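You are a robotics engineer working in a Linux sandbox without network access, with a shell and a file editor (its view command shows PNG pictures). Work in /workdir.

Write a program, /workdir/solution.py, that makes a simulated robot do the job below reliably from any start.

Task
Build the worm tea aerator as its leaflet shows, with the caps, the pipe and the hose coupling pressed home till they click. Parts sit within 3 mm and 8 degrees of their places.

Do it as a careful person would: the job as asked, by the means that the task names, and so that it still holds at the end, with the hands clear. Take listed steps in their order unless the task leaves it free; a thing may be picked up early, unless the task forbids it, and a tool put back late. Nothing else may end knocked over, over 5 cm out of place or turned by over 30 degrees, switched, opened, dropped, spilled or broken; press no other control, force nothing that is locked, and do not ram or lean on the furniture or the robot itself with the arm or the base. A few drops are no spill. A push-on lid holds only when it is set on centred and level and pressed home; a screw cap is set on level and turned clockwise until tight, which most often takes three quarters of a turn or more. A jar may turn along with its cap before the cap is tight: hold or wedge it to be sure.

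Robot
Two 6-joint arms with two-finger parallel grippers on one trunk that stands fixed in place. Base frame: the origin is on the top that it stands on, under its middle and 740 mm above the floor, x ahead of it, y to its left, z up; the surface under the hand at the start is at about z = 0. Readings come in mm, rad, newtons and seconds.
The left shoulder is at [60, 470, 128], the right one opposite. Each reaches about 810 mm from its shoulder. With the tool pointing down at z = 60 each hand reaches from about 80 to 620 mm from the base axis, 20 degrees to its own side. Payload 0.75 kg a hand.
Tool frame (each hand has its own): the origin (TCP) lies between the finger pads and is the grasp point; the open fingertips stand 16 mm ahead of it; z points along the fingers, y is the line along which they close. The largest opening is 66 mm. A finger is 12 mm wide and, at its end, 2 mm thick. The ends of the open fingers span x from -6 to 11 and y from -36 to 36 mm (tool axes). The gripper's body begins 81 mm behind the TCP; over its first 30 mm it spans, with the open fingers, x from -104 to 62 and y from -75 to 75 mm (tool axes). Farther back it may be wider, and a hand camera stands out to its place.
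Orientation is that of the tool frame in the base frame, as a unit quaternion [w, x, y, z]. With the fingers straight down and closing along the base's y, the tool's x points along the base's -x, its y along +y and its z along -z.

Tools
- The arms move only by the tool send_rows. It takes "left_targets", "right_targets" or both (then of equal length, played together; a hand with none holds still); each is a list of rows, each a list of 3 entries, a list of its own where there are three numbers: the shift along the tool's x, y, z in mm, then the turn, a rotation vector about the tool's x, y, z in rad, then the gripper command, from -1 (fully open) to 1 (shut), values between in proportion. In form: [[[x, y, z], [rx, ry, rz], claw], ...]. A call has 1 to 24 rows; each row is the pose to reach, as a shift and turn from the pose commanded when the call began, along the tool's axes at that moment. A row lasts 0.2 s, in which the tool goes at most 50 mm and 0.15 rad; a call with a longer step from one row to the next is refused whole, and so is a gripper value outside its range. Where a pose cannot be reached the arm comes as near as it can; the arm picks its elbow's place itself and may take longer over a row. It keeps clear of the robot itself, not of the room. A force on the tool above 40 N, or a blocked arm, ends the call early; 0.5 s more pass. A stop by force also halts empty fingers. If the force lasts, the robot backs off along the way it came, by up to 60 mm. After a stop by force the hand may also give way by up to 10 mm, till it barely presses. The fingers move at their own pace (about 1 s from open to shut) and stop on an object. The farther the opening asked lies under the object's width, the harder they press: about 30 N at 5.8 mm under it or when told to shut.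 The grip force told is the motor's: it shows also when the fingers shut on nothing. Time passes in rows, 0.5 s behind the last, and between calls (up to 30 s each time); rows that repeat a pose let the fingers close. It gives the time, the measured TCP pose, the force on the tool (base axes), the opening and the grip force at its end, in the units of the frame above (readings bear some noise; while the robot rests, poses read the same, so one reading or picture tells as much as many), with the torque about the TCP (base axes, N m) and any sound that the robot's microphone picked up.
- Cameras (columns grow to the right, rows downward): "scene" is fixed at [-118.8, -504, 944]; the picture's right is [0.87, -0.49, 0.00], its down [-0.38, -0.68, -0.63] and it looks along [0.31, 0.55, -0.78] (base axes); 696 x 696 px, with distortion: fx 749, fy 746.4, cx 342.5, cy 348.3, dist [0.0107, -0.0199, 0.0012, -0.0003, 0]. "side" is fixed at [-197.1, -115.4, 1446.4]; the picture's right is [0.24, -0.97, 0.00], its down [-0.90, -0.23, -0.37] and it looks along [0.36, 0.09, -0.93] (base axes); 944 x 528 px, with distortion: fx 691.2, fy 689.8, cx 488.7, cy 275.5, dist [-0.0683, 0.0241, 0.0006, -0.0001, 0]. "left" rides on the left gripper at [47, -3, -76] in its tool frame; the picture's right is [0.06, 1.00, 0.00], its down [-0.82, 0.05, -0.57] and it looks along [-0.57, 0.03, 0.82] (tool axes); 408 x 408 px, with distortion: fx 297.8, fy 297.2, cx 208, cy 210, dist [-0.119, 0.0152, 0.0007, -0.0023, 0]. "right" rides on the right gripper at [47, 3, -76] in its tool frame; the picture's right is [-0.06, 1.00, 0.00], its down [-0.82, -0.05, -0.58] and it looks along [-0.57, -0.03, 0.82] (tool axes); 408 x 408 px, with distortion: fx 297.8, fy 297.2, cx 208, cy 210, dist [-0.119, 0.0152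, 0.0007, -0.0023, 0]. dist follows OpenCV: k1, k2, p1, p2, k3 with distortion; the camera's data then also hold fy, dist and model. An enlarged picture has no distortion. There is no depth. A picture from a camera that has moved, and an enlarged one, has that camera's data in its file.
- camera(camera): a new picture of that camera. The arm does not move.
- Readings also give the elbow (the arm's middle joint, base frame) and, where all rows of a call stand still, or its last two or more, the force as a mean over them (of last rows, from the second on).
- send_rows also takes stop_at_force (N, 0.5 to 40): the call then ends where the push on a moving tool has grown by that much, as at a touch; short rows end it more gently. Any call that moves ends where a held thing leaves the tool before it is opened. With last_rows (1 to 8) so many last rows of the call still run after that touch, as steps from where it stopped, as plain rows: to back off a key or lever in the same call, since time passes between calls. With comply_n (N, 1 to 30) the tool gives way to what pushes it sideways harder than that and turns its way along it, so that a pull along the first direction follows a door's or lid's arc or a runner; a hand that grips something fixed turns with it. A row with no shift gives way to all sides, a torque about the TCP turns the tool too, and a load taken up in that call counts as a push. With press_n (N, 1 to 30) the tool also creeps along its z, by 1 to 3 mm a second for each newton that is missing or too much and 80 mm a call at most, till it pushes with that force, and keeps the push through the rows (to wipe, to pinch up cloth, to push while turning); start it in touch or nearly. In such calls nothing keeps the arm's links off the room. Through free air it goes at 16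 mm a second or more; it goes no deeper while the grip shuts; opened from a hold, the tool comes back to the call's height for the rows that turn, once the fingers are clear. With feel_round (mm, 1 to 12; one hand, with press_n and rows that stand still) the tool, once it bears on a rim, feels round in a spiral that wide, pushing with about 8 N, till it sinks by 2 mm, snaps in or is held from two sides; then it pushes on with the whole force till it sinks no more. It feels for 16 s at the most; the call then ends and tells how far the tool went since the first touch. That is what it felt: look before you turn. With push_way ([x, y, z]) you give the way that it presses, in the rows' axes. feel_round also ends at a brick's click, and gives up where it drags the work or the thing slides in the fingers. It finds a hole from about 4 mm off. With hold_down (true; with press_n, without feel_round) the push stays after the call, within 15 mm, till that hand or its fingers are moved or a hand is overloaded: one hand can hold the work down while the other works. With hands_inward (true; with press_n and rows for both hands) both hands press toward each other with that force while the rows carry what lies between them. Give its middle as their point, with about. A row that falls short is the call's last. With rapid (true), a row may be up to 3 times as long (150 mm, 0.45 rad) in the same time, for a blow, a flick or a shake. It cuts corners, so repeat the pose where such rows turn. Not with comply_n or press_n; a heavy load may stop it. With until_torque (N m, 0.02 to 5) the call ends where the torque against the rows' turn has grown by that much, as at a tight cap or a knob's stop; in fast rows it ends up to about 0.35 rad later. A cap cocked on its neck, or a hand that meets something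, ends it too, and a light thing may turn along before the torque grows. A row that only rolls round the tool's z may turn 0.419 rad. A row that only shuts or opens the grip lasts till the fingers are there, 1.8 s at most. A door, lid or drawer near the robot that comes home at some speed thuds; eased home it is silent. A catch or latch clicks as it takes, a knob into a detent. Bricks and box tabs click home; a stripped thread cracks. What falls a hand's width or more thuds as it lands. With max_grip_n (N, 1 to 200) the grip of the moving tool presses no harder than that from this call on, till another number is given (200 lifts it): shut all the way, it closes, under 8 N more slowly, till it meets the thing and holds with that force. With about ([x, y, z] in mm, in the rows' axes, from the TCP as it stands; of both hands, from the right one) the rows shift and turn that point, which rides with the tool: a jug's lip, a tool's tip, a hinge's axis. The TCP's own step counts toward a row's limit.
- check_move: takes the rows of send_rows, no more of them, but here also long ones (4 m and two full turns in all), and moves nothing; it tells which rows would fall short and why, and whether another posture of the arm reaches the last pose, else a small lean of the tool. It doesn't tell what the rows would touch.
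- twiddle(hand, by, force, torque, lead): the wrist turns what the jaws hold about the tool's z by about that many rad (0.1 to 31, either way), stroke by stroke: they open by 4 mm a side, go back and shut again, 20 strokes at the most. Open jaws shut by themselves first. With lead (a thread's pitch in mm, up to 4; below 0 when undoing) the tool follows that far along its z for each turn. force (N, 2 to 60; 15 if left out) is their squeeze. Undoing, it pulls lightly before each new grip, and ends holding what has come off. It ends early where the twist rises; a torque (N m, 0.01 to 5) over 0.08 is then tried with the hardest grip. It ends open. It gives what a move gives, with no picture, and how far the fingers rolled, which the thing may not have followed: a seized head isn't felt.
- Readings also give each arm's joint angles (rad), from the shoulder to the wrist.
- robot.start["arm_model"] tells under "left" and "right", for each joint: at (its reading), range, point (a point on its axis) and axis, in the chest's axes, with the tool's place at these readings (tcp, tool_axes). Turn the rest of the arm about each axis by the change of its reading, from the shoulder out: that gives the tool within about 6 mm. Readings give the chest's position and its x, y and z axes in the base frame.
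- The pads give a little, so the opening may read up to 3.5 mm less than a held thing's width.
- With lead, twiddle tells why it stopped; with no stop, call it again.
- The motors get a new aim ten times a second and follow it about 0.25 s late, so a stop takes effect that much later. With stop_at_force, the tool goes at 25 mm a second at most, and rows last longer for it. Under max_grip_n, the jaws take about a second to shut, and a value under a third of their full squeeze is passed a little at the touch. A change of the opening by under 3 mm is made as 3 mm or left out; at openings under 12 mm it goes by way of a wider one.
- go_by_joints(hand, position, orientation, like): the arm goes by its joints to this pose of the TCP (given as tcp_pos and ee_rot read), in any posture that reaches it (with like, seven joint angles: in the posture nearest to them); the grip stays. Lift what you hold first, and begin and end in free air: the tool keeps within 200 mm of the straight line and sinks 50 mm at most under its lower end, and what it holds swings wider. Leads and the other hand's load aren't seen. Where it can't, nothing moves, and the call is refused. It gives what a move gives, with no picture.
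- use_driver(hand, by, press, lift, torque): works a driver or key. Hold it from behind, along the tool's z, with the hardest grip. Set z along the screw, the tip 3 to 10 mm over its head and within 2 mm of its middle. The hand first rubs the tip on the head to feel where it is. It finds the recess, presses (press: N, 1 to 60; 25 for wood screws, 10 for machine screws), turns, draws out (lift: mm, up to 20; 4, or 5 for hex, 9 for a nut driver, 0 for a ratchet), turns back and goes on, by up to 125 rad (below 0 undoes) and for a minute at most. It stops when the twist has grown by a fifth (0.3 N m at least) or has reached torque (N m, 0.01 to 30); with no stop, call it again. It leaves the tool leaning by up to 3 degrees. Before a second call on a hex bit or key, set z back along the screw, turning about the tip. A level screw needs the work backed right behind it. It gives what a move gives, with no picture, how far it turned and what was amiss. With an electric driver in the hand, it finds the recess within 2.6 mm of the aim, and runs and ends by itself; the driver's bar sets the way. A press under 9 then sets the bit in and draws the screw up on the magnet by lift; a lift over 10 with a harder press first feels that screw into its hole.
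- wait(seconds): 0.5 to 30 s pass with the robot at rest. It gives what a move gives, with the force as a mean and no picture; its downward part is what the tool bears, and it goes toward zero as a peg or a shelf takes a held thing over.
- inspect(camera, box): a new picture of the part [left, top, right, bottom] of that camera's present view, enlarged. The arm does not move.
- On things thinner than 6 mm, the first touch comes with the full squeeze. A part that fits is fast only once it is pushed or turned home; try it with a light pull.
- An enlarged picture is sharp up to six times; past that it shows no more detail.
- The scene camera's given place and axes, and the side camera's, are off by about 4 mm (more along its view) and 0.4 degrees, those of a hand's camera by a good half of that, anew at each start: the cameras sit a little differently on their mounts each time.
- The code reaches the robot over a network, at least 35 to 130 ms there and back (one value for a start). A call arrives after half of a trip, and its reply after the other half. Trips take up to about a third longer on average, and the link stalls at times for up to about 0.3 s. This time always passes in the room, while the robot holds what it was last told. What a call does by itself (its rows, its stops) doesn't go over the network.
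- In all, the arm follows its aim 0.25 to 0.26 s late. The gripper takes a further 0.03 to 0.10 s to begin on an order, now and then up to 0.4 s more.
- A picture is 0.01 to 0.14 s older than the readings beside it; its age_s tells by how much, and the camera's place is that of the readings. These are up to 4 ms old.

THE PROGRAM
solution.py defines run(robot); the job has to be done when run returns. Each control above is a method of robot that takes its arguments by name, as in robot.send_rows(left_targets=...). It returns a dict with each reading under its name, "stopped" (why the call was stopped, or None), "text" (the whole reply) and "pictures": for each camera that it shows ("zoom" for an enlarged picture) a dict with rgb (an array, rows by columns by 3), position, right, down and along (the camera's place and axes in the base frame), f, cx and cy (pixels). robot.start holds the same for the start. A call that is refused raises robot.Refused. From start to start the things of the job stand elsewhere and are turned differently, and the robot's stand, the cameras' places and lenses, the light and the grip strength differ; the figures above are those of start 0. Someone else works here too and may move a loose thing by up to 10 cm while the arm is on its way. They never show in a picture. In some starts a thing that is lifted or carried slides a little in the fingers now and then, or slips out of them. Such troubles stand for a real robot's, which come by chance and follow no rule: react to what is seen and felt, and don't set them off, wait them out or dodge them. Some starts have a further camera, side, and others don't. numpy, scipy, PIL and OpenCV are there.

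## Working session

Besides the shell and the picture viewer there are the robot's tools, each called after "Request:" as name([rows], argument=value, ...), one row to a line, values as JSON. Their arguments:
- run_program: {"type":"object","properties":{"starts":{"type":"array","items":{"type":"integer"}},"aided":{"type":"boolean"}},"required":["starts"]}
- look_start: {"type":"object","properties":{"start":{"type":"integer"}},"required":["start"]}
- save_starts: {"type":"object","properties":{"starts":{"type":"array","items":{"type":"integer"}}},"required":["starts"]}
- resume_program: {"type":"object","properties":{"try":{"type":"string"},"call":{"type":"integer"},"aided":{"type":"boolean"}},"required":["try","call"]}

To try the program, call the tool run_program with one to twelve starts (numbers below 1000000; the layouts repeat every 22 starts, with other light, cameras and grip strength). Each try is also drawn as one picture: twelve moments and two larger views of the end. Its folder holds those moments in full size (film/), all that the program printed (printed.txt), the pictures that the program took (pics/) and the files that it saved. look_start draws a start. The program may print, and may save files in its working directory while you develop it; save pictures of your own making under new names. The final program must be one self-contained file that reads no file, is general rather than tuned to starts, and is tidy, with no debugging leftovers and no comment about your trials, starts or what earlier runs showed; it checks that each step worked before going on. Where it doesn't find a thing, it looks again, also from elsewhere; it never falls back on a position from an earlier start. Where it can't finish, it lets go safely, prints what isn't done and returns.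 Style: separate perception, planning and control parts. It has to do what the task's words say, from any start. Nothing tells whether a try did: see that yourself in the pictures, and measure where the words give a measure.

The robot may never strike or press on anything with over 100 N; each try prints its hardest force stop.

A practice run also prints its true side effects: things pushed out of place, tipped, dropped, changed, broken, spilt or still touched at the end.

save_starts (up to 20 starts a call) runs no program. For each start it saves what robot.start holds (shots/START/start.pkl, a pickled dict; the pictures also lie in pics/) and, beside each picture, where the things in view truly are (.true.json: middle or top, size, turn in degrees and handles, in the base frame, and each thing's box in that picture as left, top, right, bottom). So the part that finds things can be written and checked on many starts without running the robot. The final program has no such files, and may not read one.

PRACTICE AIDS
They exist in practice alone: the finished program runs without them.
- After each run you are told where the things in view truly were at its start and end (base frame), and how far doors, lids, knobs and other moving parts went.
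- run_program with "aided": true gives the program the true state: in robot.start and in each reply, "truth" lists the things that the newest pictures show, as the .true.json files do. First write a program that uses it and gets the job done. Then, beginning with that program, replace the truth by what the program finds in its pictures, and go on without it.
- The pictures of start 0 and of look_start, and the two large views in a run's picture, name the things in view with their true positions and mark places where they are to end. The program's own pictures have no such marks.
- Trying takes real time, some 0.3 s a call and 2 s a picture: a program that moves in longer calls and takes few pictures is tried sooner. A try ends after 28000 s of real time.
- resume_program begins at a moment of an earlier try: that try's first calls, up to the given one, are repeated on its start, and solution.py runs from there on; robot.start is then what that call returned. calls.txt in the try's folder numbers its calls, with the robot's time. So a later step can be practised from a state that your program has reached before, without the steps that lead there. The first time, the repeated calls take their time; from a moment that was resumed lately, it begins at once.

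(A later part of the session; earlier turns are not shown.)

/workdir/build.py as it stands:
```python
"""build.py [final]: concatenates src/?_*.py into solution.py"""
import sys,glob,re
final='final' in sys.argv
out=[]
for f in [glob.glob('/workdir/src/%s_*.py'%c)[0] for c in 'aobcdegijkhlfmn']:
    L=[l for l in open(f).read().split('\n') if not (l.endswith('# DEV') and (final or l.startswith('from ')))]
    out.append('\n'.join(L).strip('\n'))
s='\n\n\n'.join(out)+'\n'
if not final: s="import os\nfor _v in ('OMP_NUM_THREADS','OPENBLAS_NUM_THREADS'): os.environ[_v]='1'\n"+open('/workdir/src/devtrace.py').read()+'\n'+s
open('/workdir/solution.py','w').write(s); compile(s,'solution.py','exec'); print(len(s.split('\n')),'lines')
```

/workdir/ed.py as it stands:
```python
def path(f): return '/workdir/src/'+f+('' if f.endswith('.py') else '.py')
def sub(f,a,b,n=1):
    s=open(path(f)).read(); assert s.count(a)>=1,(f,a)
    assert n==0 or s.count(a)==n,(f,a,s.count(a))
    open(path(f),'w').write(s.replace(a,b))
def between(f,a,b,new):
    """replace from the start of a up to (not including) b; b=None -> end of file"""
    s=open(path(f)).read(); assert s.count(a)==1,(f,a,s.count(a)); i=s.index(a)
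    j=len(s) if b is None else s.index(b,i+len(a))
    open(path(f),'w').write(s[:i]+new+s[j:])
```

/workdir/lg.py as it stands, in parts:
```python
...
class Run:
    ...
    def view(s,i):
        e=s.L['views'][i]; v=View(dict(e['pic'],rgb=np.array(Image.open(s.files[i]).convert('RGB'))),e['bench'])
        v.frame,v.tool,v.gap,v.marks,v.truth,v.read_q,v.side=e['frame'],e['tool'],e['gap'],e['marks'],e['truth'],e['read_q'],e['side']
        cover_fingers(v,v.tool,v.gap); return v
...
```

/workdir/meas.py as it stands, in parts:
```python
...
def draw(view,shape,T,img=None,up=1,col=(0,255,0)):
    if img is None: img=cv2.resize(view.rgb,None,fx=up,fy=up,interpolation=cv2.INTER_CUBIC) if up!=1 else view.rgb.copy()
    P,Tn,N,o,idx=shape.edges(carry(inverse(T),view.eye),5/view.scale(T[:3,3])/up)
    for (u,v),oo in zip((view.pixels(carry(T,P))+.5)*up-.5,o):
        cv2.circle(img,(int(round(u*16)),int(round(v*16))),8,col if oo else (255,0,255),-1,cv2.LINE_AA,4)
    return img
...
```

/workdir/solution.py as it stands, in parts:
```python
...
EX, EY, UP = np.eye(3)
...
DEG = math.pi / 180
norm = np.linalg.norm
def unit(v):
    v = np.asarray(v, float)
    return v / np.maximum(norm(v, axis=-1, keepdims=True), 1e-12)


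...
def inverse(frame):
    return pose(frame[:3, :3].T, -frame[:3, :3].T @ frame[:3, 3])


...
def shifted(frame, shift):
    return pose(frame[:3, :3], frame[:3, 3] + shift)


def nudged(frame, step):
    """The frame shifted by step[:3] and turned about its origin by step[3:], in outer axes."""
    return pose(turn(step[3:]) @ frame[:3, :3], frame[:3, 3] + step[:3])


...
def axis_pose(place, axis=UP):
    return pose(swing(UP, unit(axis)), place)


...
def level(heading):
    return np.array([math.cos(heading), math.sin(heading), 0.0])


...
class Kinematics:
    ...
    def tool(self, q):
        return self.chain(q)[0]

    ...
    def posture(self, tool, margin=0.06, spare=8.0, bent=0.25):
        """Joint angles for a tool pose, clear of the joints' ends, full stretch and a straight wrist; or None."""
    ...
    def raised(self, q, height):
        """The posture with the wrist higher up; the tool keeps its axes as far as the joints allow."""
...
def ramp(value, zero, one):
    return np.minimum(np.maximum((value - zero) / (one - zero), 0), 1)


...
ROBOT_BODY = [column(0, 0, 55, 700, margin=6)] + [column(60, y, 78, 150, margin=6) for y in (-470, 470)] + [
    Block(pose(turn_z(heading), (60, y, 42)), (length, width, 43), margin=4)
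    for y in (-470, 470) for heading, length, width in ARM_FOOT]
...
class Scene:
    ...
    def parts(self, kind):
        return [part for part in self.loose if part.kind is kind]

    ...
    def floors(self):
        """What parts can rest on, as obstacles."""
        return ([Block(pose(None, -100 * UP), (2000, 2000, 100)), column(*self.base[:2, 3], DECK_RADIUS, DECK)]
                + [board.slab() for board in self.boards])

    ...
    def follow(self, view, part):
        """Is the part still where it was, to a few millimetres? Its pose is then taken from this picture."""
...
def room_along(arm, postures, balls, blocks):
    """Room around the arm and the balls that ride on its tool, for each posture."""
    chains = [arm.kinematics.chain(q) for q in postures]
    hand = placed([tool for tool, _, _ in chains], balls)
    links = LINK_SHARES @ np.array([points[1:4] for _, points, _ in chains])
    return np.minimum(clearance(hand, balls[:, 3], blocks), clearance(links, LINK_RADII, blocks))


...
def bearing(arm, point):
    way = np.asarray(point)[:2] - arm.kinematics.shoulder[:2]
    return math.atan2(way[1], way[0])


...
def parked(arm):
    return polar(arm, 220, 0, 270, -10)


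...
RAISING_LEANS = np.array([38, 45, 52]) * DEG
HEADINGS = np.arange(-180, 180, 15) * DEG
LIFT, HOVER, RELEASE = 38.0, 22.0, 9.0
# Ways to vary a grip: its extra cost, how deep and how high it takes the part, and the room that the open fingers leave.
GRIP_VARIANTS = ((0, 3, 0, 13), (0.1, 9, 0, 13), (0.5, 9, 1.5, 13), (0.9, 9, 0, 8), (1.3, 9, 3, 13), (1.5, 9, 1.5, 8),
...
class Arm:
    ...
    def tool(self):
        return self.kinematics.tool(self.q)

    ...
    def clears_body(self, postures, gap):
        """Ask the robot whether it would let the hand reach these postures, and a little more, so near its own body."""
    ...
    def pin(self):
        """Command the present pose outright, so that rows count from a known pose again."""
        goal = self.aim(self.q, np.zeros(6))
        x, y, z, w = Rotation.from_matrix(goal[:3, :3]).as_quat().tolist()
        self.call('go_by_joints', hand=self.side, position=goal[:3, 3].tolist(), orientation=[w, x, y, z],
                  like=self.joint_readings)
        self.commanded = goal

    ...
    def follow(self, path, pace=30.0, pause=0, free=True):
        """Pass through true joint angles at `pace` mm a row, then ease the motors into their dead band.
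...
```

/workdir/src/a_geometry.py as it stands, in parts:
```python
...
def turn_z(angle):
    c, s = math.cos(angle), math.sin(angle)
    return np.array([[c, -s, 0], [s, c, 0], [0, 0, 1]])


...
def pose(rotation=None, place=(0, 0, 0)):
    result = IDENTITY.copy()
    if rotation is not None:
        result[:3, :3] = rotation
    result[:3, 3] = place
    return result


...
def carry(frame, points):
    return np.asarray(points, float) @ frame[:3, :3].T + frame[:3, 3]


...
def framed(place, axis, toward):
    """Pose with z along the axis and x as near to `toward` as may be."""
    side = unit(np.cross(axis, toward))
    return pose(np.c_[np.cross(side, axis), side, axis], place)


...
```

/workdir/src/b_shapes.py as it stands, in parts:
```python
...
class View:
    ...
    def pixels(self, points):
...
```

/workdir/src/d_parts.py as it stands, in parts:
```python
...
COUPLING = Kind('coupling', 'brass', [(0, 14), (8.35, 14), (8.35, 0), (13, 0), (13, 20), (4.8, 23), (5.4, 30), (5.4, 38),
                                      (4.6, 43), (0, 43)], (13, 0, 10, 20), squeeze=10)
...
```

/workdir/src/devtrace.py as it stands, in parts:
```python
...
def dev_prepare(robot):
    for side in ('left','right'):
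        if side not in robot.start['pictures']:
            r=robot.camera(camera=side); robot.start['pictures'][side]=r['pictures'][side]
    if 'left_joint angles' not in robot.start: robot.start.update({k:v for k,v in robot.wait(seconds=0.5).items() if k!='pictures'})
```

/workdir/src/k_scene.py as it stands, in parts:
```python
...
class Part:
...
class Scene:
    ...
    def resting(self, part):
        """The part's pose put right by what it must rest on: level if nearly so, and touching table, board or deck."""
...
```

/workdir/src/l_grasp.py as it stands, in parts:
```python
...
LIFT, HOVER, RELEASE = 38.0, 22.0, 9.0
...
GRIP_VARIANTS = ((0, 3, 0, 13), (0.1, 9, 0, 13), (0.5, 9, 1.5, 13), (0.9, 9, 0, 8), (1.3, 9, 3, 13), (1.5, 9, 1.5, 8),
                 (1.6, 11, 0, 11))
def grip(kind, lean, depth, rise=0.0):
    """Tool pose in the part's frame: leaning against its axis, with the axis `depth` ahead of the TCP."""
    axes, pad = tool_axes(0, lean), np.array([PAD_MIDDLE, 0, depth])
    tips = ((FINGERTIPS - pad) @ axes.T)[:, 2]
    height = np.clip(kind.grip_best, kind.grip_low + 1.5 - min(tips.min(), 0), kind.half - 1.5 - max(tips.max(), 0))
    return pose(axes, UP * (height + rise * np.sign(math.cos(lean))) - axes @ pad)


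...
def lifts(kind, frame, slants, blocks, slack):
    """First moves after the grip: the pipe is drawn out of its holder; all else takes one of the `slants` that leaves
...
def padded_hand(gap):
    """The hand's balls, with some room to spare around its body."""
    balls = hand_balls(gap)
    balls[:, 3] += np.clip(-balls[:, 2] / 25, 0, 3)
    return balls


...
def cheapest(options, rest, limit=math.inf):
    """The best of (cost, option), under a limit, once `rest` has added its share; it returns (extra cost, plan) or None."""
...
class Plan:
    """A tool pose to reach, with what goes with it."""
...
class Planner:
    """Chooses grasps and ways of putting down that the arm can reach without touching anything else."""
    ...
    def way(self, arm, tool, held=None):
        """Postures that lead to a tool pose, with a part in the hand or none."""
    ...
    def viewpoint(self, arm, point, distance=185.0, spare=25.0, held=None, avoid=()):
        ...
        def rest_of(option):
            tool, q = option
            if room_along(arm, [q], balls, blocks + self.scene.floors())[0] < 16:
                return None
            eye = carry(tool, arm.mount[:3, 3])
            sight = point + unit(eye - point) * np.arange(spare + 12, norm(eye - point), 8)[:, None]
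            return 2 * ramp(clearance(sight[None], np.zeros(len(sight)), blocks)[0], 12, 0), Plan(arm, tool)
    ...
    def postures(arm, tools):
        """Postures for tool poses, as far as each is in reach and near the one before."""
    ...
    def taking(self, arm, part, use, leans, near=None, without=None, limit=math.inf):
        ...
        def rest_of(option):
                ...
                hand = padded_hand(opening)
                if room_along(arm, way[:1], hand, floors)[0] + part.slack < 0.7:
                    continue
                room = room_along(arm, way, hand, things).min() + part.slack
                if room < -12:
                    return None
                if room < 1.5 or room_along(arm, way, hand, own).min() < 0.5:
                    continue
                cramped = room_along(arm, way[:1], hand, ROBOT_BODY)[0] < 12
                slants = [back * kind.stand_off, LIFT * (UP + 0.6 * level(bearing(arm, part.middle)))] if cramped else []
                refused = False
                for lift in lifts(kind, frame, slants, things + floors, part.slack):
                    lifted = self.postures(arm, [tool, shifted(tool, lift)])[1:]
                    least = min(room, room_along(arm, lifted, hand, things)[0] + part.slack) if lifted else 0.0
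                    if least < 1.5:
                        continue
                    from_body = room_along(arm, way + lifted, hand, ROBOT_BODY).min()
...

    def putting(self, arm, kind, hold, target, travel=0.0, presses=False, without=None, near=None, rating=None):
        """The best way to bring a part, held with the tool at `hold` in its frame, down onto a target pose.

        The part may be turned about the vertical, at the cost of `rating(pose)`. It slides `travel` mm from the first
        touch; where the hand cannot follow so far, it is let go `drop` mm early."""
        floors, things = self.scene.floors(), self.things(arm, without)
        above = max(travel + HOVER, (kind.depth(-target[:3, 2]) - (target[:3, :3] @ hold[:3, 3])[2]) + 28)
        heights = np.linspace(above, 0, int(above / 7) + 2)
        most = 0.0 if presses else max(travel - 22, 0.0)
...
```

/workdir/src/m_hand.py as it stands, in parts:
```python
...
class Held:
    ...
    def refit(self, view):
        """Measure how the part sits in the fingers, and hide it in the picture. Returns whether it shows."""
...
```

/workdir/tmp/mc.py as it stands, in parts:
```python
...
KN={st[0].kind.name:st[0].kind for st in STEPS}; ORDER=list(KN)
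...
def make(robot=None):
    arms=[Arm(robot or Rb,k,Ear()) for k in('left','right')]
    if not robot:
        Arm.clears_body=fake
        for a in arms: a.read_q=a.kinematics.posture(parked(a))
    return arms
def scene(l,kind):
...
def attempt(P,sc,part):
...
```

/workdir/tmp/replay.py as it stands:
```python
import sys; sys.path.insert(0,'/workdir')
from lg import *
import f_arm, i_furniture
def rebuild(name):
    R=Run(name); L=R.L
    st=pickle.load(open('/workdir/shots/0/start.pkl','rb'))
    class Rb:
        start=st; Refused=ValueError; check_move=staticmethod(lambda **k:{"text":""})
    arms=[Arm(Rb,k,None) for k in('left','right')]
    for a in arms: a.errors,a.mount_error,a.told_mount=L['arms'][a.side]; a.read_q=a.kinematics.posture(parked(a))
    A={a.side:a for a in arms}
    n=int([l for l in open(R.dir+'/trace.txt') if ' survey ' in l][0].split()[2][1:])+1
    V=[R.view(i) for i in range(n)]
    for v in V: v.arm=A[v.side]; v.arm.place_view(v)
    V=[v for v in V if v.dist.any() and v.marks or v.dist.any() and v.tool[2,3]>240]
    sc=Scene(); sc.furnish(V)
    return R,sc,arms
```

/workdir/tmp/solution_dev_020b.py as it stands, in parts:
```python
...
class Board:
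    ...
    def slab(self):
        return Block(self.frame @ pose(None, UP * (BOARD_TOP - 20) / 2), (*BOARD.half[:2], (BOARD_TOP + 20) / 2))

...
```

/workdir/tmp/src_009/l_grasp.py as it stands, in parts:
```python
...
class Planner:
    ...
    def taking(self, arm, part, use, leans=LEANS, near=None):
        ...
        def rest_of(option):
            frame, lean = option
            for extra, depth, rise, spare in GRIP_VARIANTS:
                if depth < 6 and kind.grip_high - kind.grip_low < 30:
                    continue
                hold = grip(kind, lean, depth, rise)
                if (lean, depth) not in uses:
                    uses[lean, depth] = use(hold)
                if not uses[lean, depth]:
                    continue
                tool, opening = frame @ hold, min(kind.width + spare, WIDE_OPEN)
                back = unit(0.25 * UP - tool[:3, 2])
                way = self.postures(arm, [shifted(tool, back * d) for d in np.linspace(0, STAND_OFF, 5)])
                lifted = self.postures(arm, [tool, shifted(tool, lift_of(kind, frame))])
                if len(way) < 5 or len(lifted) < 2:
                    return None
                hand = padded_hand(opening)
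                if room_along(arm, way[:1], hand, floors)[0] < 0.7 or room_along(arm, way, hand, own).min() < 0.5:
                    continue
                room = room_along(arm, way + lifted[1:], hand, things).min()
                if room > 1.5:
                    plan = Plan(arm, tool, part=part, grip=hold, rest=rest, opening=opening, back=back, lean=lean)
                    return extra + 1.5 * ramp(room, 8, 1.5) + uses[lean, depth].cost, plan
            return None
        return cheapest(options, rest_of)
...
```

```bash
cd /workdir; cat > tmp/e41.py <<'EOF'
from ed import *
between('l_grasp','''                cramped = room_along(arm, way[:1], hand, ROBOT_BODY)[0] < 12''','''            return None
        return cheapest(options, rest_of, limit)''','''                plan = Plan(arm, tool, part=part, grip=hold, rest=rest, opening=opening, back=back, lean=lean)
                return self.lifting(plan, way, things, extra + 1.5 * ramp(room, 8, 1.5))
''')
sub('l_grasp','''    def putting(self, arm''','''    def lifting(self, plan, way, things, cost):
        """Complete a grasp, whose `way` in is free of things, with a lift that the robot's own body allows."""
        arm, part, hand = plan.arm, plan.part, padded_hand(plan.opening)
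        cramped = room_along(arm, way[:1], hand, ROBOT_BODY)[0] < 12
        slants = [plan.back * part.kind.stand_off, LIFT * (UP + 0.6 * level(bearing(arm, part.middle)))] if cramped else []
        for lift in lifts(part.kind, plan.tool @ inverse(plan.grip), slants, things + self.scene.floors(), part.slack):
            lifted = self.postures(arm, [plan.tool, shifted(plan.tool, lift)])[1:]
            if lifted and room_along(arm, lifted, hand, things)[0] + part.slack > 1.5:
                room = room_along(arm, way + lifted, hand, ROBOT_BODY).min()
                if room > 12 or room > -12 and arm.clears_body([way[-1], way[0], *lifted], plan.opening):
                    plan.lift = lift
                    return cost + 3 * ramp(room, 12, -9), plan
        return None

    def putting(self, arm''')
EOF
PYTHONPATH=. python3 tmp/e41.py; sed -n 150,215p src/l_grasp.py
cat > tmp/exp86.py <<'EOF'
import sys,pickle,os,json
sys.path.insert(0,'/workdir/src'); sys.path.insert(0,'/workdir'); sys.path.insert(0,'/workdir/tmp')
from mc import *
import devtrace
def run(robot):
    devtrace.dev_prepare(robot)
    arms=make(robot); rng=np.random.default_rng(0)
    for a in arms:
        a.pin(); a.follow([a.kinematics.raised(a.q,max(280-a.tool[2,3],1)),a.kinematics.posture(parked(a))],pace=45,free=False)
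    for l,kind,i,c,ax in ((20,'coupling',0,(200.5,-396,14.5),(.77,-.635,.065)),(10,'cap',0,(177,442,8.5),(0,0,1)),(16,'cap',0,(181.4,452,18),(0,0,1))):
        res=[]
        for r in range(10):
            sc=scene(l,kind); P=Planner(sc,arms); part=min(sc.parts(KN[kind]),key=lambda p:norm(p.middle-c))
            sc.loose=[p for p in sc.loose if p is part or p.kind is not part.kind]
            part.frame=nudged(axis_pose(np.array(c,float),unit(np.array(ax,float))),np.r_[rng.normal(0,1.5,2),0,rng.normal(0,0.02,3)])
            for b in sc.boards: b.frame=shifted(b.frame,np.r_[rng.normal(0,1,2),0])
            for part.slack in (0,1,2,3):
                w,p=attempt(P,sc,part)
                if p: break
            res.append('%s%d/%d/%s'%(w,part.slack,round(p.lean/DEG),'up' if abs(p.lift[2]-norm(p.lift))<.01 else 'out' if p.lift[2]==LIFT else 'back') if p else 'NONE')
        print(l,kind,res,flush=True)
EOF
cp tmp/exp86.py solution.py
```

```text
            found.append(q)
        return found

    def taking(self, arm, part, use, leans, near=None, without=None, limit=math.inf):
        """The best grasp of a part. `use(grip)` plans what is done with it next; `near` is a posture to stay close to."""
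        kind, rest, use = part.kind, self.scene.resting(part), remembered(use)
        floors, own = self.scene.floors(), Part(kind, rest).blocks()
        things = [block for block in self.things(arm, without or part) if block not in ROBOT_BODY]
        toward = -UP if abs(rest[2, 2]) < 0.999 else level(bearing(arm, part.middle))
        frames = [framed(rest[:3, 3], side * rest[:3, 2], toward) @ pose(turn_z(heading))
                  for side in ((1, -1) if kind.either_way else (1,)) for heading in HEADINGS]
        options = []
        for lean in leans:
            hold = grip(kind, lean, 9)
            for frame in frames:
                tool = frame @ hold
                q = arm.kinematics.posture(tool) if tool[2, 2] < -0.5 and abs(tool[2, 1]) < 0.5 else None
                if q is not None and use(hold):
                    cost = strain(arm, q) + 4 * tool[2, 1] ** 2 + (0 if near is None else min(sweep(arm, q, near) / 200, 0.7))
                    cost += sum(1.5 * ramp(norm(difference(tool, other)[3:]), 0.7, 0.2) for other in part.tried_grasps)
                    options.append((cost + use(hold).cost, (frame, lean)))

        def rest_of(option):
            frame, lean = option
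            for extra, depth, rise, spare in GRIP_VARIANTS:
                hold = grip(kind, lean, depth, rise)
                if depth < 6 and (kind.grip_high - kind.grip_low < 30 or not use(hold)):
                    continue
                tool, opening = frame @ hold, min(kind.width + spare, WIDE_OPEN)
                back = unit(0.25 * UP - tool[:3, 2])
                way = self.postures(arm, [shifted(tool, back * d) for d in np.linspace(0, kind.stand_off, 5)])
                if len(way) < 5:
                    return None
                hand = padded_hand(opening)
                if room_along(arm, way[:1], hand, floors)[0] + part.slack < 0.7:
                    continue
                room = room_along(arm, way, hand, things).min() + part.slack
                if room < -12:
                    return None
                if room < 1.5 or room_along(arm, way, hand, own).min() < 0.5:
                    continue
                plan = Plan(arm, tool, part=part, grip=hold, rest=rest, opening=opening, back=back, lean=lean)
                return self.lifting(plan, way, things, extra + 1.5 * ramp(room, 8, 1.5))
            return None
        return cheapest(options, rest_of, limit)

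    def lifting(self, plan, way, things, cost):
        """Complete a grasp, whose `way` in is free of things, with a lift that the robot's own body allows."""
        arm, part, hand = plan.arm, plan.part, padded_hand(plan.opening)
        cramped = room_along(arm, way[:1], hand, ROBOT_BODY)[0] < 12
        slants = [plan.back * part.kind.stand_off, LIFT * (UP + 0.6 * level(bearing(arm, part.middle)))] if cramped else []
        for lift in lifts(part.kind, plan.tool @ inverse(plan.grip), slants, things + self.scene.floors(), part.slack):
            lifted = self.postures(arm, [plan.tool, shifted(plan.tool, lift)])[1:]
            if lifted and room_along(arm, lifted, hand, things)[0] + part.slack > 1.5:
                room = room_along(arm, way + lifted, hand, ROBOT_BODY).min()
                if room > 12 or room > -12 and arm.clears_body([way[-1], way[0], *lifted], plan.opening):
                    plan.lift = lift
                    return cost + 3 * ramp(room, 12, -9), plan
        return None

    def putting(self, arm, kind, hold, target, travel=0.0, presses=False, without=None, near=None, rating=None):
        """The best way to bring a part, held with the tool at `hold` in its frame, down onto a target pose.

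        The part may be turned about the vertical, at the cost of `rating(pose)`. It slides `travel` mm from the first
        touch; where the hand cannot follow so far, it is let go `drop` mm early."""
        floors, things = self.scene.floors(), self.things(arm, without)
```

Request:
run_program(starts=[86])

```text
start 86: the program ran to its end; ended at 302 s after 1927 calls; force stops 0; side effects: none; picture: runs/035_start86/film.png
truly, at the start (base frame, mm): rubber gasket middle [462.0, 105.0, 6.0], turned 98.0 degrees; air stone middle [460.0, 396.0, 23.0], turned 169.0 degrees; rubber gasket middle [448.0, 240.0, 6.0], turned -151.0 degrees; air stone middle [365.0, 254.0, 32.0], turned 1.0 degrees; rubber gasket middle [342.0, 206.0, 15.0], turned 0.0 degrees; air stone middle [302.0, 405.0, 23.0], turned -47.0 degrees; rubber gasket middle [357.0, 366.0, 13.0], turned 67.0 degrees; air stone middle [394.0, 96.0, 23.0], turned 16.0 degrees; spacer collar middle [267.0, -217.0, 16.0], turned -156.0 degrees; mesh basket middle [348.0, -240.0, 49.0], turned 2.0 degrees; basket lid middle [311.0, -341.0, 19.0], turned -112.0 degrees; stone cap middle [199.0, 205.0, 9.0], turned 153.0 degrees; stone cap middle [203.0, 390.0, 9.0], turned -73.0 degrees; stone cap middle [199.0, 295.0, 12.0], turned -76.0 degrees; stone cap middle [277.0, 257.0, 18.0], turned 140.0 degrees; air pipe middle [371.0, -419.0, 92.0], turned -88.0 degrees
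truly, at the end (base frame, mm): rubber gasket middle [462.0, 105.0, 6.0], turned 98.0 degrees; air stone middle [460.0, 396.0, 23.0], turned 169.0 degrees; rubber gasket middle [448.0, 240.0, 6.0], turned -151.0 degrees; air stone middle [365.0, 254.0, 32.0], turned 1.0 degrees; rubber gasket middle [342.0, 206.0, 15.0], turned 0.0 degrees; air stone middle [302.0, 405.0, 23.0], turned -47.0 degrees; rubber gasket middle [357.0, 366.0, 13.0], turned 67.0 degrees; air stone middle [394.0, 96.0, 23.0], turned 16.0 degrees; spacer collar middle [267.0, -217.0, 16.0], turned -156.0 degrees; mesh basket middle [348.0, -240.0, 49.0], turned 2.0 degrees; basket lid middle [311.0, -341.0, 19.0], turned -112.0 degrees; stone cap middle [199.0, 205.0, 9.0], turned 153.0 degrees; stone cap middle [203.0, 390.0, 9.0], turned -73.0 degrees; stone cap middle [199.0, 295.0, 12.0], turned -76.0 degrees; stone cap middle [277.0, 257.0, 18.0], turned 140.0 degrees; air pipe middle [371.0, -419.0, 92.0], turned -88.0 degrees
20 coupling ['d1/-36/back', 's3/-45/back', 'd2/-36/back', 'd3/52/back', 'd3/59/back', 'd1/-36/back', 'd3/59/back', 'd1/-36/back', 'd1/45/back', 'd3/52/back']
10 cap ['d0/-24/back', 'd0/-24/back', 'd0/-24/back', 'd0/-24/back', 'd0/-24/back', 'd0/-24/back', 'd0/-24/back', 'd0/-24/back', 'd0/-24/back', 'd0/-24/back']
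16 cap ['d0/-24/back', 'd0/-24/back', 'd0/-24/back', 'd0/-24/back', 'd0/-24/back', 'd0/-24/back', 'd0/-24/back', 'd0/-24/back', 'd0/-24/back', 'd0/-24/back']
```

```bash
cd /workdir; python3 build.py; cat > tmp/dbg86b.py <<'EOF'
import sys; sys.path.insert(0,'/workdir/tmp')
from replay import *
import mc
R=Run('034_start86'); sc=mc.scene(20,'coupling'); arms=mc.make(); arm=arms[1]; P=Planner(sc,arms)
out=[]
for i in (119,124):
    v=R.view(i); b=sc.boards[1]; f0=b.frame.copy(); b.refit(v); print('board',f0[:3,3],b.frame[:3,3],math.degrees(math.atan2(b.frame[1,0],b.frame[0,0])))
    im=cv2.resize(v.rgb,None,fx=2,fy=2,interpolation=cv2.INTER_CUBIC)
    s=b.slab(); h=s.half
    for f in (f0,b.frame):
        pts=np.concatenate([np.linspace(a,c,30) for a,c in (((-h[0],-h[1],9),(-h[0],h[1],9)),((-h[0],h[1],9),(h[0],h[1],9)),((h[0],h[1],9),(h[0],-h[1],9)),((h[0],-h[1],9),(-h[0],-h[1],9)))])
        for p in v.pixels(carry(f,pts)): cv2.circle(im,(int(p[0]*2+.5),int(p[1]*2+.5)),1,(255,0,0) if f is f0 else (0,0,255),-1)
    for m in v.marks:
        if m[0]=='coupling': draw(v,COUPLING.shape,m[1],im,2); c=v.pixels(m[1][:3,3]).ravel()*2
    x,y=np.clip(c-200,0,416).astype(int); out.append(im[y:y+400,x:x+400])
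Image.fromarray(np.hstack(out)).save('tmp/m.png')
part=Part(COUPLING,axis_pose(np.array([200.5,-396,14.5]),unit(np.array([.77,-.635,.065])))); rest=sc.resting(part); fl=sc.floors()
print(s.half,s.margin)
for lean in (38,45,52,59):
  for hd in (-7.5,0,7.5):
    frame=framed(rest[:3,3],rest[:3,2],-UP)@pose(turn_z(hd*DEG)); r=[]
    for extra,depth,rise,spare in GRIP_VARIANTS[1:]:
        q=arm.kinematics.posture(frame@grip(COUPLING,lean*DEG,depth,rise)); hand=padded_hand(26+spare)
        r.append('%4.1f/%4.1f'%(room_along(arm,[q],hand,fl[:1])[0],room_along(arm,[q],hand,fl[2:])[0]))
    print(lean,hd,'  '.join(r))
EOF
python3 tmp/dbg86b.py
```

```text
3008 lines
board [ 308.18 -345.93    0.  ] [ 306.27 -345.56   -0.  ] 1.6522666196584836
board [ 306.27 -345.56   -0.  ] [ 308.26 -346.24   -0.  ] 1.5829275543120098
[ 99.5 119.5  14.5] 0.0
38 -7.5 -8.9/-7.4  -8.9/-6.4  -8.9/-7.4  -8.9/-5.4  -8.9/-6.4  -7.7/-6.4
38 0 -7.7/-7.6  -7.7/-6.6  -7.7/-7.6  -7.7/-5.7  -7.7/-6.6  -6.4/-6.4
38 7.5 -8.9/-7.6  -8.9/-6.6  -8.9/-7.6  -8.9/-5.6  -8.9/-6.6  -7.7/-6.1
45 -7.5  2.1/-3.5   2.1/-3.5   2.5/-2.1   2.1/-3.5   2.5/-3.2   3.7/-2.0
45 0  4.8/-0.7   4.8/-1.8   4.8/-0.5   4.8/-2.0   4.8/-0.6   6.2/-0.2
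45 7.5  2.1/ 1.2   2.1/ 0.9   2.5/ 1.8   2.1/ 0.1   2.5/ 1.1   3.7/ 2.3
52 -7.5  2.0/-2.8   2.0/-2.8   2.3/-2.2   2.0/-2.9   2.3/-2.5   3.7/-1.1
52 0  4.7/-0.9   4.7/-1.6   4.7/ 0.2   4.7/-1.6   4.7/-0.4   6.2/ 0.2
52 7.5  2.0/ 1.5   2.0/ 0.6   2.3/ 1.9   2.0/-0.1   2.3/ 1.3   3.7/ 2.3
59 -7.5  2.0/-2.0   2.0/-2.1   2.3/-1.7   2.0/-3.2   2.3/-1.7   3.8/-1.2
59 0  4.6/-0.8   4.6/-1.1   4.6/ 0.5   4.6/-1.1   4.6/-0.5   6.3/ 0.7
59 7.5  2.0/ 1.3   2.0/ 0.4   2.3/ 2.1   2.0/-0.0   2.3/ 1.6   3.8/ 2.4
```

View /workdir/tmp/m.png

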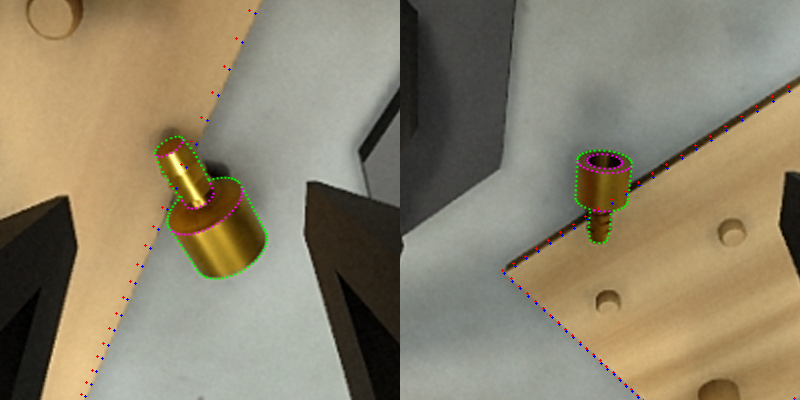

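```bash
cd /workdir; cat > tmp/e42.py <<'EOF'
from ed import *
sub('l_grasp','''        frames = [framed(rest[:3, 3], side * rest[:3, 2], toward) @ pose(turn_z(heading))
                  for side in ((1, -1) if kind.either_way else (1,)) for heading in HEADINGS]
''','''        headings = ROLLS if abs(rest[2, 2]) < 0.5 else HEADINGS
        frames = [framed(rest[:3, 3], side * rest[:3, 2], toward) @ pose(turn_z(heading))
                  for side in ((1, -1) if kind.either_way else (1,)) for heading in headings]
''')
sub('l_grasp','''HEADINGS = np.arange(-180, 180, 15) * DEG
''','''HEADINGS = np.arange(-180, 180, 15) * DEG
ROLLS = np.r_[HEADINGS, np.array([-7.5, 7.5, -172.5, 172.5]) * DEG]         # about the axis of a part that lies
''')
EOF
PYTHONPATH=. python3 tmp/e42.py; cp tmp/exp86.py solution.py; sed -n '/^class Board/,/^def /p' src/i_furniture.py
```

```text
class Board:
    """One of the two wooden trays that the kit came on."""

    def __init__(self, frame, pegs):
        self.frame, self.pegs = frame, pegs

    def covers(self, point, border=0.0):
        return np.all(np.abs(carry(inverse(self.frame), point)[..., :2]) < BOARD.half[:2] + border, axis=-1)

    def slab(self):
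        return Block(self.frame @ pose(None, UP * (BOARD_TOP - 20) / 2), (*BOARD.half[:2], (BOARD_TOP + 20) / 2))

    def refit(self, view):
        fit = Fit([view], BOARD, self.frame, spans=(7 * view.scale(self.frame[:3, 3]) ** 0.5, 5, 3, 2),
                  belief=(self.frame, firmness([3, 3, 0.3], [0.001, 0.001, 0.01])))
        if fit.count > 25 and fit.score > 0.4:
            self.frame = levelled(fit.frame)


def levelled(frame):
```

Request:
run_program(starts=[86])

```text
start 86: the program ran to its end; ended at 421 s after 2846 calls; force stops 0; side effects: none; picture: runs/036_start86/film.png
truly, at the start (base frame, mm): rubber gasket middle [462.0, 105.0, 6.0], turned 98.0 degrees; air stone middle [460.0, 396.0, 23.0], turned 169.0 degrees; rubber gasket middle [448.0, 240.0, 6.0], turned -151.0 degrees; air stone middle [365.0, 254.0, 32.0], turned 1.0 degrees; rubber gasket middle [342.0, 206.0, 15.0], turned 0.0 degrees; air stone middle [302.0, 405.0, 23.0], turned -47.0 degrees; rubber gasket middle [357.0, 366.0, 13.0], turned 67.0 degrees; air stone middle [394.0, 96.0, 23.0], turned 16.0 degrees; spacer collar middle [267.0, -217.0, 16.0], turned -156.0 degrees; mesh basket middle [348.0, -240.0, 49.0], turned 2.0 degrees; basket lid middle [311.0, -341.0, 19.0], turned -112.0 degrees; stone cap middle [199.0, 205.0, 9.0], turned 153.0 degrees; stone cap middle [203.0, 390.0, 9.0], turned -73.0 degrees; stone cap middle [199.0, 295.0, 12.0], turned -76.0 degrees; stone cap middle [277.0, 257.0, 18.0], turned 140.0 degrees; air pipe middle [371.0, -419.0, 92.0], turned -88.0 degrees
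truly, at the end (base frame, mm): rubber gasket middle [462.0, 105.0, 6.0], turned 98.0 degrees; air stone middle [460.0, 396.0, 23.0], turned 169.0 degrees; rubber gasket middle [448.0, 240.0, 6.0], turned -151.0 degrees; air stone middle [365.0, 254.0, 32.0], turned 1.0 degrees; rubber gasket middle [342.0, 206.0, 15.0], turned 0.0 degrees; air stone middle [302.0, 405.0, 23.0], turned -47.0 degrees; rubber gasket middle [357.0, 366.0, 13.0], turned 67.0 degrees; air stone middle [394.0, 96.0, 23.0], turned 16.0 degrees; spacer collar middle [267.0, -217.0, 16.0], turned -156.0 degrees; mesh basket middle [348.0, -240.0, 49.0], turned 2.0 degrees; basket lid middle [311.0, -341.0, 19.0], turned -112.0 degrees; stone cap middle [199.0, 205.0, 9.0], turned 153.0 degrees; stone cap middle [203.0, 390.0, 9.0], turned -73.0 degrees; stone cap middle [199.0, 295.0, 12.0], turned -76.0 degrees; stone cap middle [277.0, 257.0, 18.0], turned 140.0 degrees; air pipe middle [371.0, -419.0, 92.0], turned -88.0 degrees
20 coupling ['d1/-36/back', 's3/-45/back', 'd2/-36/back', 'd3/52/back', 'd3/45/back', 'd1/-36/back', 'd3/59/back', 'd1/-36/back', 'd1/45/back', 'd2/38/back']
10 cap ['d0/-24/back', 'd0/-24/back', 'd0/-24/back', 'd0/-24/back', 'd0/-24/back', 'd0/-24/back', 'd0/-24/back', 'd0/-24/back', 'd0/-24/back', 'd0/-24/back']
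16 cap ['d0/-24/back', 'd0/-24/back', 'd0/-24/back', 'd0/-24/back', 'd0/-24/back', 'd0/-24/back', 'd0/-24/back', 'd0/-24/back', 'd0/-24/back', 'd0/-24/back']
```

```bash
cd /workdir; head -30 runs/036_start86/trace.txt | cut -c1-170; cat > tmp/exp86b.py <<'EOF'
import sys,pickle,os,json
sys.path.insert(0,'/workdir/src'); sys.path.insert(0,'/workdir'); sys.path.insert(0,'/workdir/tmp')
from mc import *
import devtrace
def run(robot):
    devtrace.dev_prepare(robot)
    arms=make(robot); arm=arms[1]
    for a in arms:
        a.pin(); a.follow([a.kinematics.raised(a.q,max(280-a.tool[2,3],1)),a.kinematics.posture(parked(a))],pace=45,free=False)
    sc=scene(20,'coupling'); P=Planner(sc,arms)
    part=Part(COUPLING,axis_pose(np.array([200.5,-396,14.5]),unit(np.array([.77,-.635,.065])))); rest=sc.resting(part)
    for lean in (41,45,52,59,-36,-45):
        line=[]
        for hd in (-7.5,0,7.5):
            frame=framed(rest[:3,3],rest[:3,2],-UP)@pose(turn_z((hd+180*(lean<0))*DEG)); tool=frame@grip(COUPLING,lean*DEG,11); back=unit(0.25*UP-tool[:3,2])
            qs=[arm.kinematics.posture(shifted(tool,d)) for d in (back*42,0*UP,LIFT*(UP+0.6*level(bearing(arm,part.middle))),UP*LIFT,UP*12)]
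            line.append(''.join('?' if q is None else 'Y' if arm.clears_body([q],37) else 'n' for q in qs)+' %d'%room_along(arm,qs[1:2],padded_hand(37),ROBOT_BODY)[0] if qs[1] is not None else '-')
        print(lean,line,flush=True)
EOF
cp tmp/exp86b.py solution.py
```

```text
   9.1 c4 v-1    check_move right hand would fall short: row 11 (row 11: the arm would meet the robot's body; short by 12.0 mm and 0.0 rad
   9.1 c4 v-1    check_move right hand would fall short: row 11 (row 11: the arm would meet the robot's body; short by 12.0 mm and 0.0 rad
   9.1 c4 v-1    check_move right hand would fall short: row 11, 12 (row 11: the arm would meet the robot's body; short by 12.0 mm and 0.0
   9.1 c4 v-1    check_move right hand would fall short: row 11 (row 11: the arm would meet the robot's body; short by 15.0 mm and 0.0 rad
   9.1 c4 v-1    check_move right hand would fall short: row 11 (row 11: the arm would meet the robot's body; short by 15.0 mm and 0.0 rad
   9.1 c4 v-1    check_move right hand would fall short: row 11, 12 (row 11: the arm would meet the robot's body; short by 15.0 mm and 0.0
   9.1 c4 v-1    check_move right hand would fall short: row 11 (row 11: the arm would meet the robot's body; short by 24.0 mm and 0.0 rad
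   9.1 c4 v-1    check_move right hand would fall short: row 11 (row 11: the arm would meet the robot's body; short by 24.0 mm and 0.0 rad
   9.1 c4 v-1    check_move right hand would fall short: row 11, 12 (row 11: the arm would meet the robot's body; short by 24.0 mm and 0.0
   9.1 c4 v-1    check_move right hand would fall short: row 11 (row 11: the arm would meet the robot's body; short by 36.0 mm and 0.0 rad
   9.1 c4 v-1    check_move right hand would fall short: row 11 (row 11: the arm would meet the robot's body; short by 36.0 mm and 0.0 rad
   9.1 c4 v-1    check_move right hand would fall short: row 11, 12 (row 11: the arm would meet the robot's body; short by 36.0 mm and 0.0
   9.1 c4 v-1    check_move right hand would fall short: row 11 (row 11: the arm would meet the robot's body; short by 25.0 mm and 0.0 rad
   9.1 c4 v-1    check_move right hand would fall short: row 11 (row 11: the arm would meet the robot's body; short by 25.0 mm and 0.0 rad
   9.1 c4 v-1    check_move right hand would fall short: row 11, 12 (row 11: the arm would meet the robot's body; short by 25.0 mm and 0.0
   9.1 c4 v-1    check_move right hand would fall short: row 11 (row 11: the arm would meet the robot's body; short by 40.0 mm and 0.0 rad
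   9.1 c4 v-1    check_move right hand would fall short: row 11 (row 11: the arm would meet the robot's body; short by 40.0 mm and 0.0 rad
   9.1 c4 v-1    check_move right hand would fall short: row 11, 12 (row 11: the arm would meet the robot's body; short by 40.0 mm and 0.0
   9.1 c4 v-1    check_move every row is in reach
   9.1 c4 v-1    check_move every row is in reach
   9.1 c4 v-1    check_move every row is in reach
   9.1 c4 v-1    check_move every row is in reach
   9.1 c4 v-1    check_move every row is in reach
   9.1 c4 v-1    check_move every row is in reach
   9.1 c4 v-1    check_move every row is in reach
   9.1 c4 v-1    check_move right hand would fall short: row 8, 9, 10, 11, 12 (row 8: joint 6 at its end (1 is at the shoulder); short by 
   9.1 c4 v-1    check_move every row is in reach
   9.1 c4 v-1    check_move right hand would fall short: row 7, 8, 9, 10, 11, 12 (row 7: joint 6 at its end (1 is at the shoulder); short 
   9.1 c4 v-1    check_move every row is in reach
   9.1 c4 v-1    check_move every row is in reach
```

Request:
run_program(starts=[86])

```text
start 86: the program ran to its end; ended at 19 s after 89 calls; force stops 0; side effects: none; picture: runs/037_start86/film.png
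truly, at the start (base frame, mm): rubber gasket middle [462.0, 105.0, 6.0], turned 98.0 degrees; air stone middle [460.0, 396.0, 23.0], turned 169.0 degrees; rubber gasket middle [448.0, 240.0, 6.0], turned -151.0 degrees; air stone middle [365.0, 254.0, 32.0], turned 1.0 degrees; rubber gasket middle [342.0, 206.0, 15.0], turned 0.0 degrees; air stone middle [302.0, 405.0, 23.0], turned -47.0 degrees; rubber gasket middle [357.0, 366.0, 13.0], turned 67.0 degrees; air stone middle [394.0, 96.0, 23.0], turned 16.0 degrees; spacer collar middle [267.0, -217.0, 16.0], turned -156.0 degrees; mesh basket middle [348.0, -240.0, 49.0], turned 2.0 degrees; basket lid middle [311.0, -341.0, 19.0], turned -112.0 degrees; stone cap middle [199.0, 205.0, 9.0], turned 153.0 degrees; stone cap middle [203.0, 390.0, 9.0], turned -73.0 degrees; stone cap middle [199.0, 295.0, 12.0], turned -76.0 degrees; stone cap middle [277.0, 257.0, 18.0], turned 140.0 degrees; air pipe middle [371.0, -419.0, 92.0], turned -88.0 degrees
truly, at the end (base frame, mm): rubber gasket middle [462.0, 105.0, 6.0], turned 98.0 degrees; air stone middle [460.0, 396.0, 23.0], turned 169.0 degrees; rubber gasket middle [448.0, 240.0, 6.0], turned -151.0 degrees; air stone middle [365.0, 254.0, 32.0], turned 1.0 degrees; rubber gasket middle [342.0, 206.0, 15.0], turned 0.0 degrees; air stone middle [302.0, 405.0, 23.0], turned -47.0 degrees; rubber gasket middle [357.0, 366.0, 13.0], turned 67.0 degrees; air stone middle [394.0, 96.0, 23.0], turned 16.0 degrees; spacer collar middle [267.0, -217.0, 16.0], turned -156.0 degrees; mesh basket middle [348.0, -240.0, 49.0], turned 2.0 degrees; basket lid middle [311.0, -341.0, 19.0], turned -112.0 degrees; stone cap middle [199.0, 205.0, 9.0], turned 153.0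 degrees; stone cap middle [203.0, 390.0, 9.0], turned -73.0 degrees; stone cap middle [199.0, 295.0, 12.0], turned -76.0 degrees; stone cap middle [277.0, 257.0, 18.0], turned 140.0 degrees; air pipe middle [371.0, -419.0, 92.0], turned -88.0 degrees
41 ['YYYYY 9', 'YnYnn 7', 'YnYnn 6']
45 ['YYYYY 8', 'YnYnn 6', 'YnYnn 5']
52 ['YnYnn 7', 'YnYnn 4', 'YnYnn 1']
59 ['YnYnn 5', 'YnYnn 0', 'YnYnn -4']
-36 ['YYYYY 9', 'YnYnn 7', '-']
-45 ['YYYYY 8', 'YnYnn 6', 'YnYnn 4']
```

```bash
cd /workdir; python3 build.py; cat tmp/dev.json
```

```text
3010 lines
{}
```

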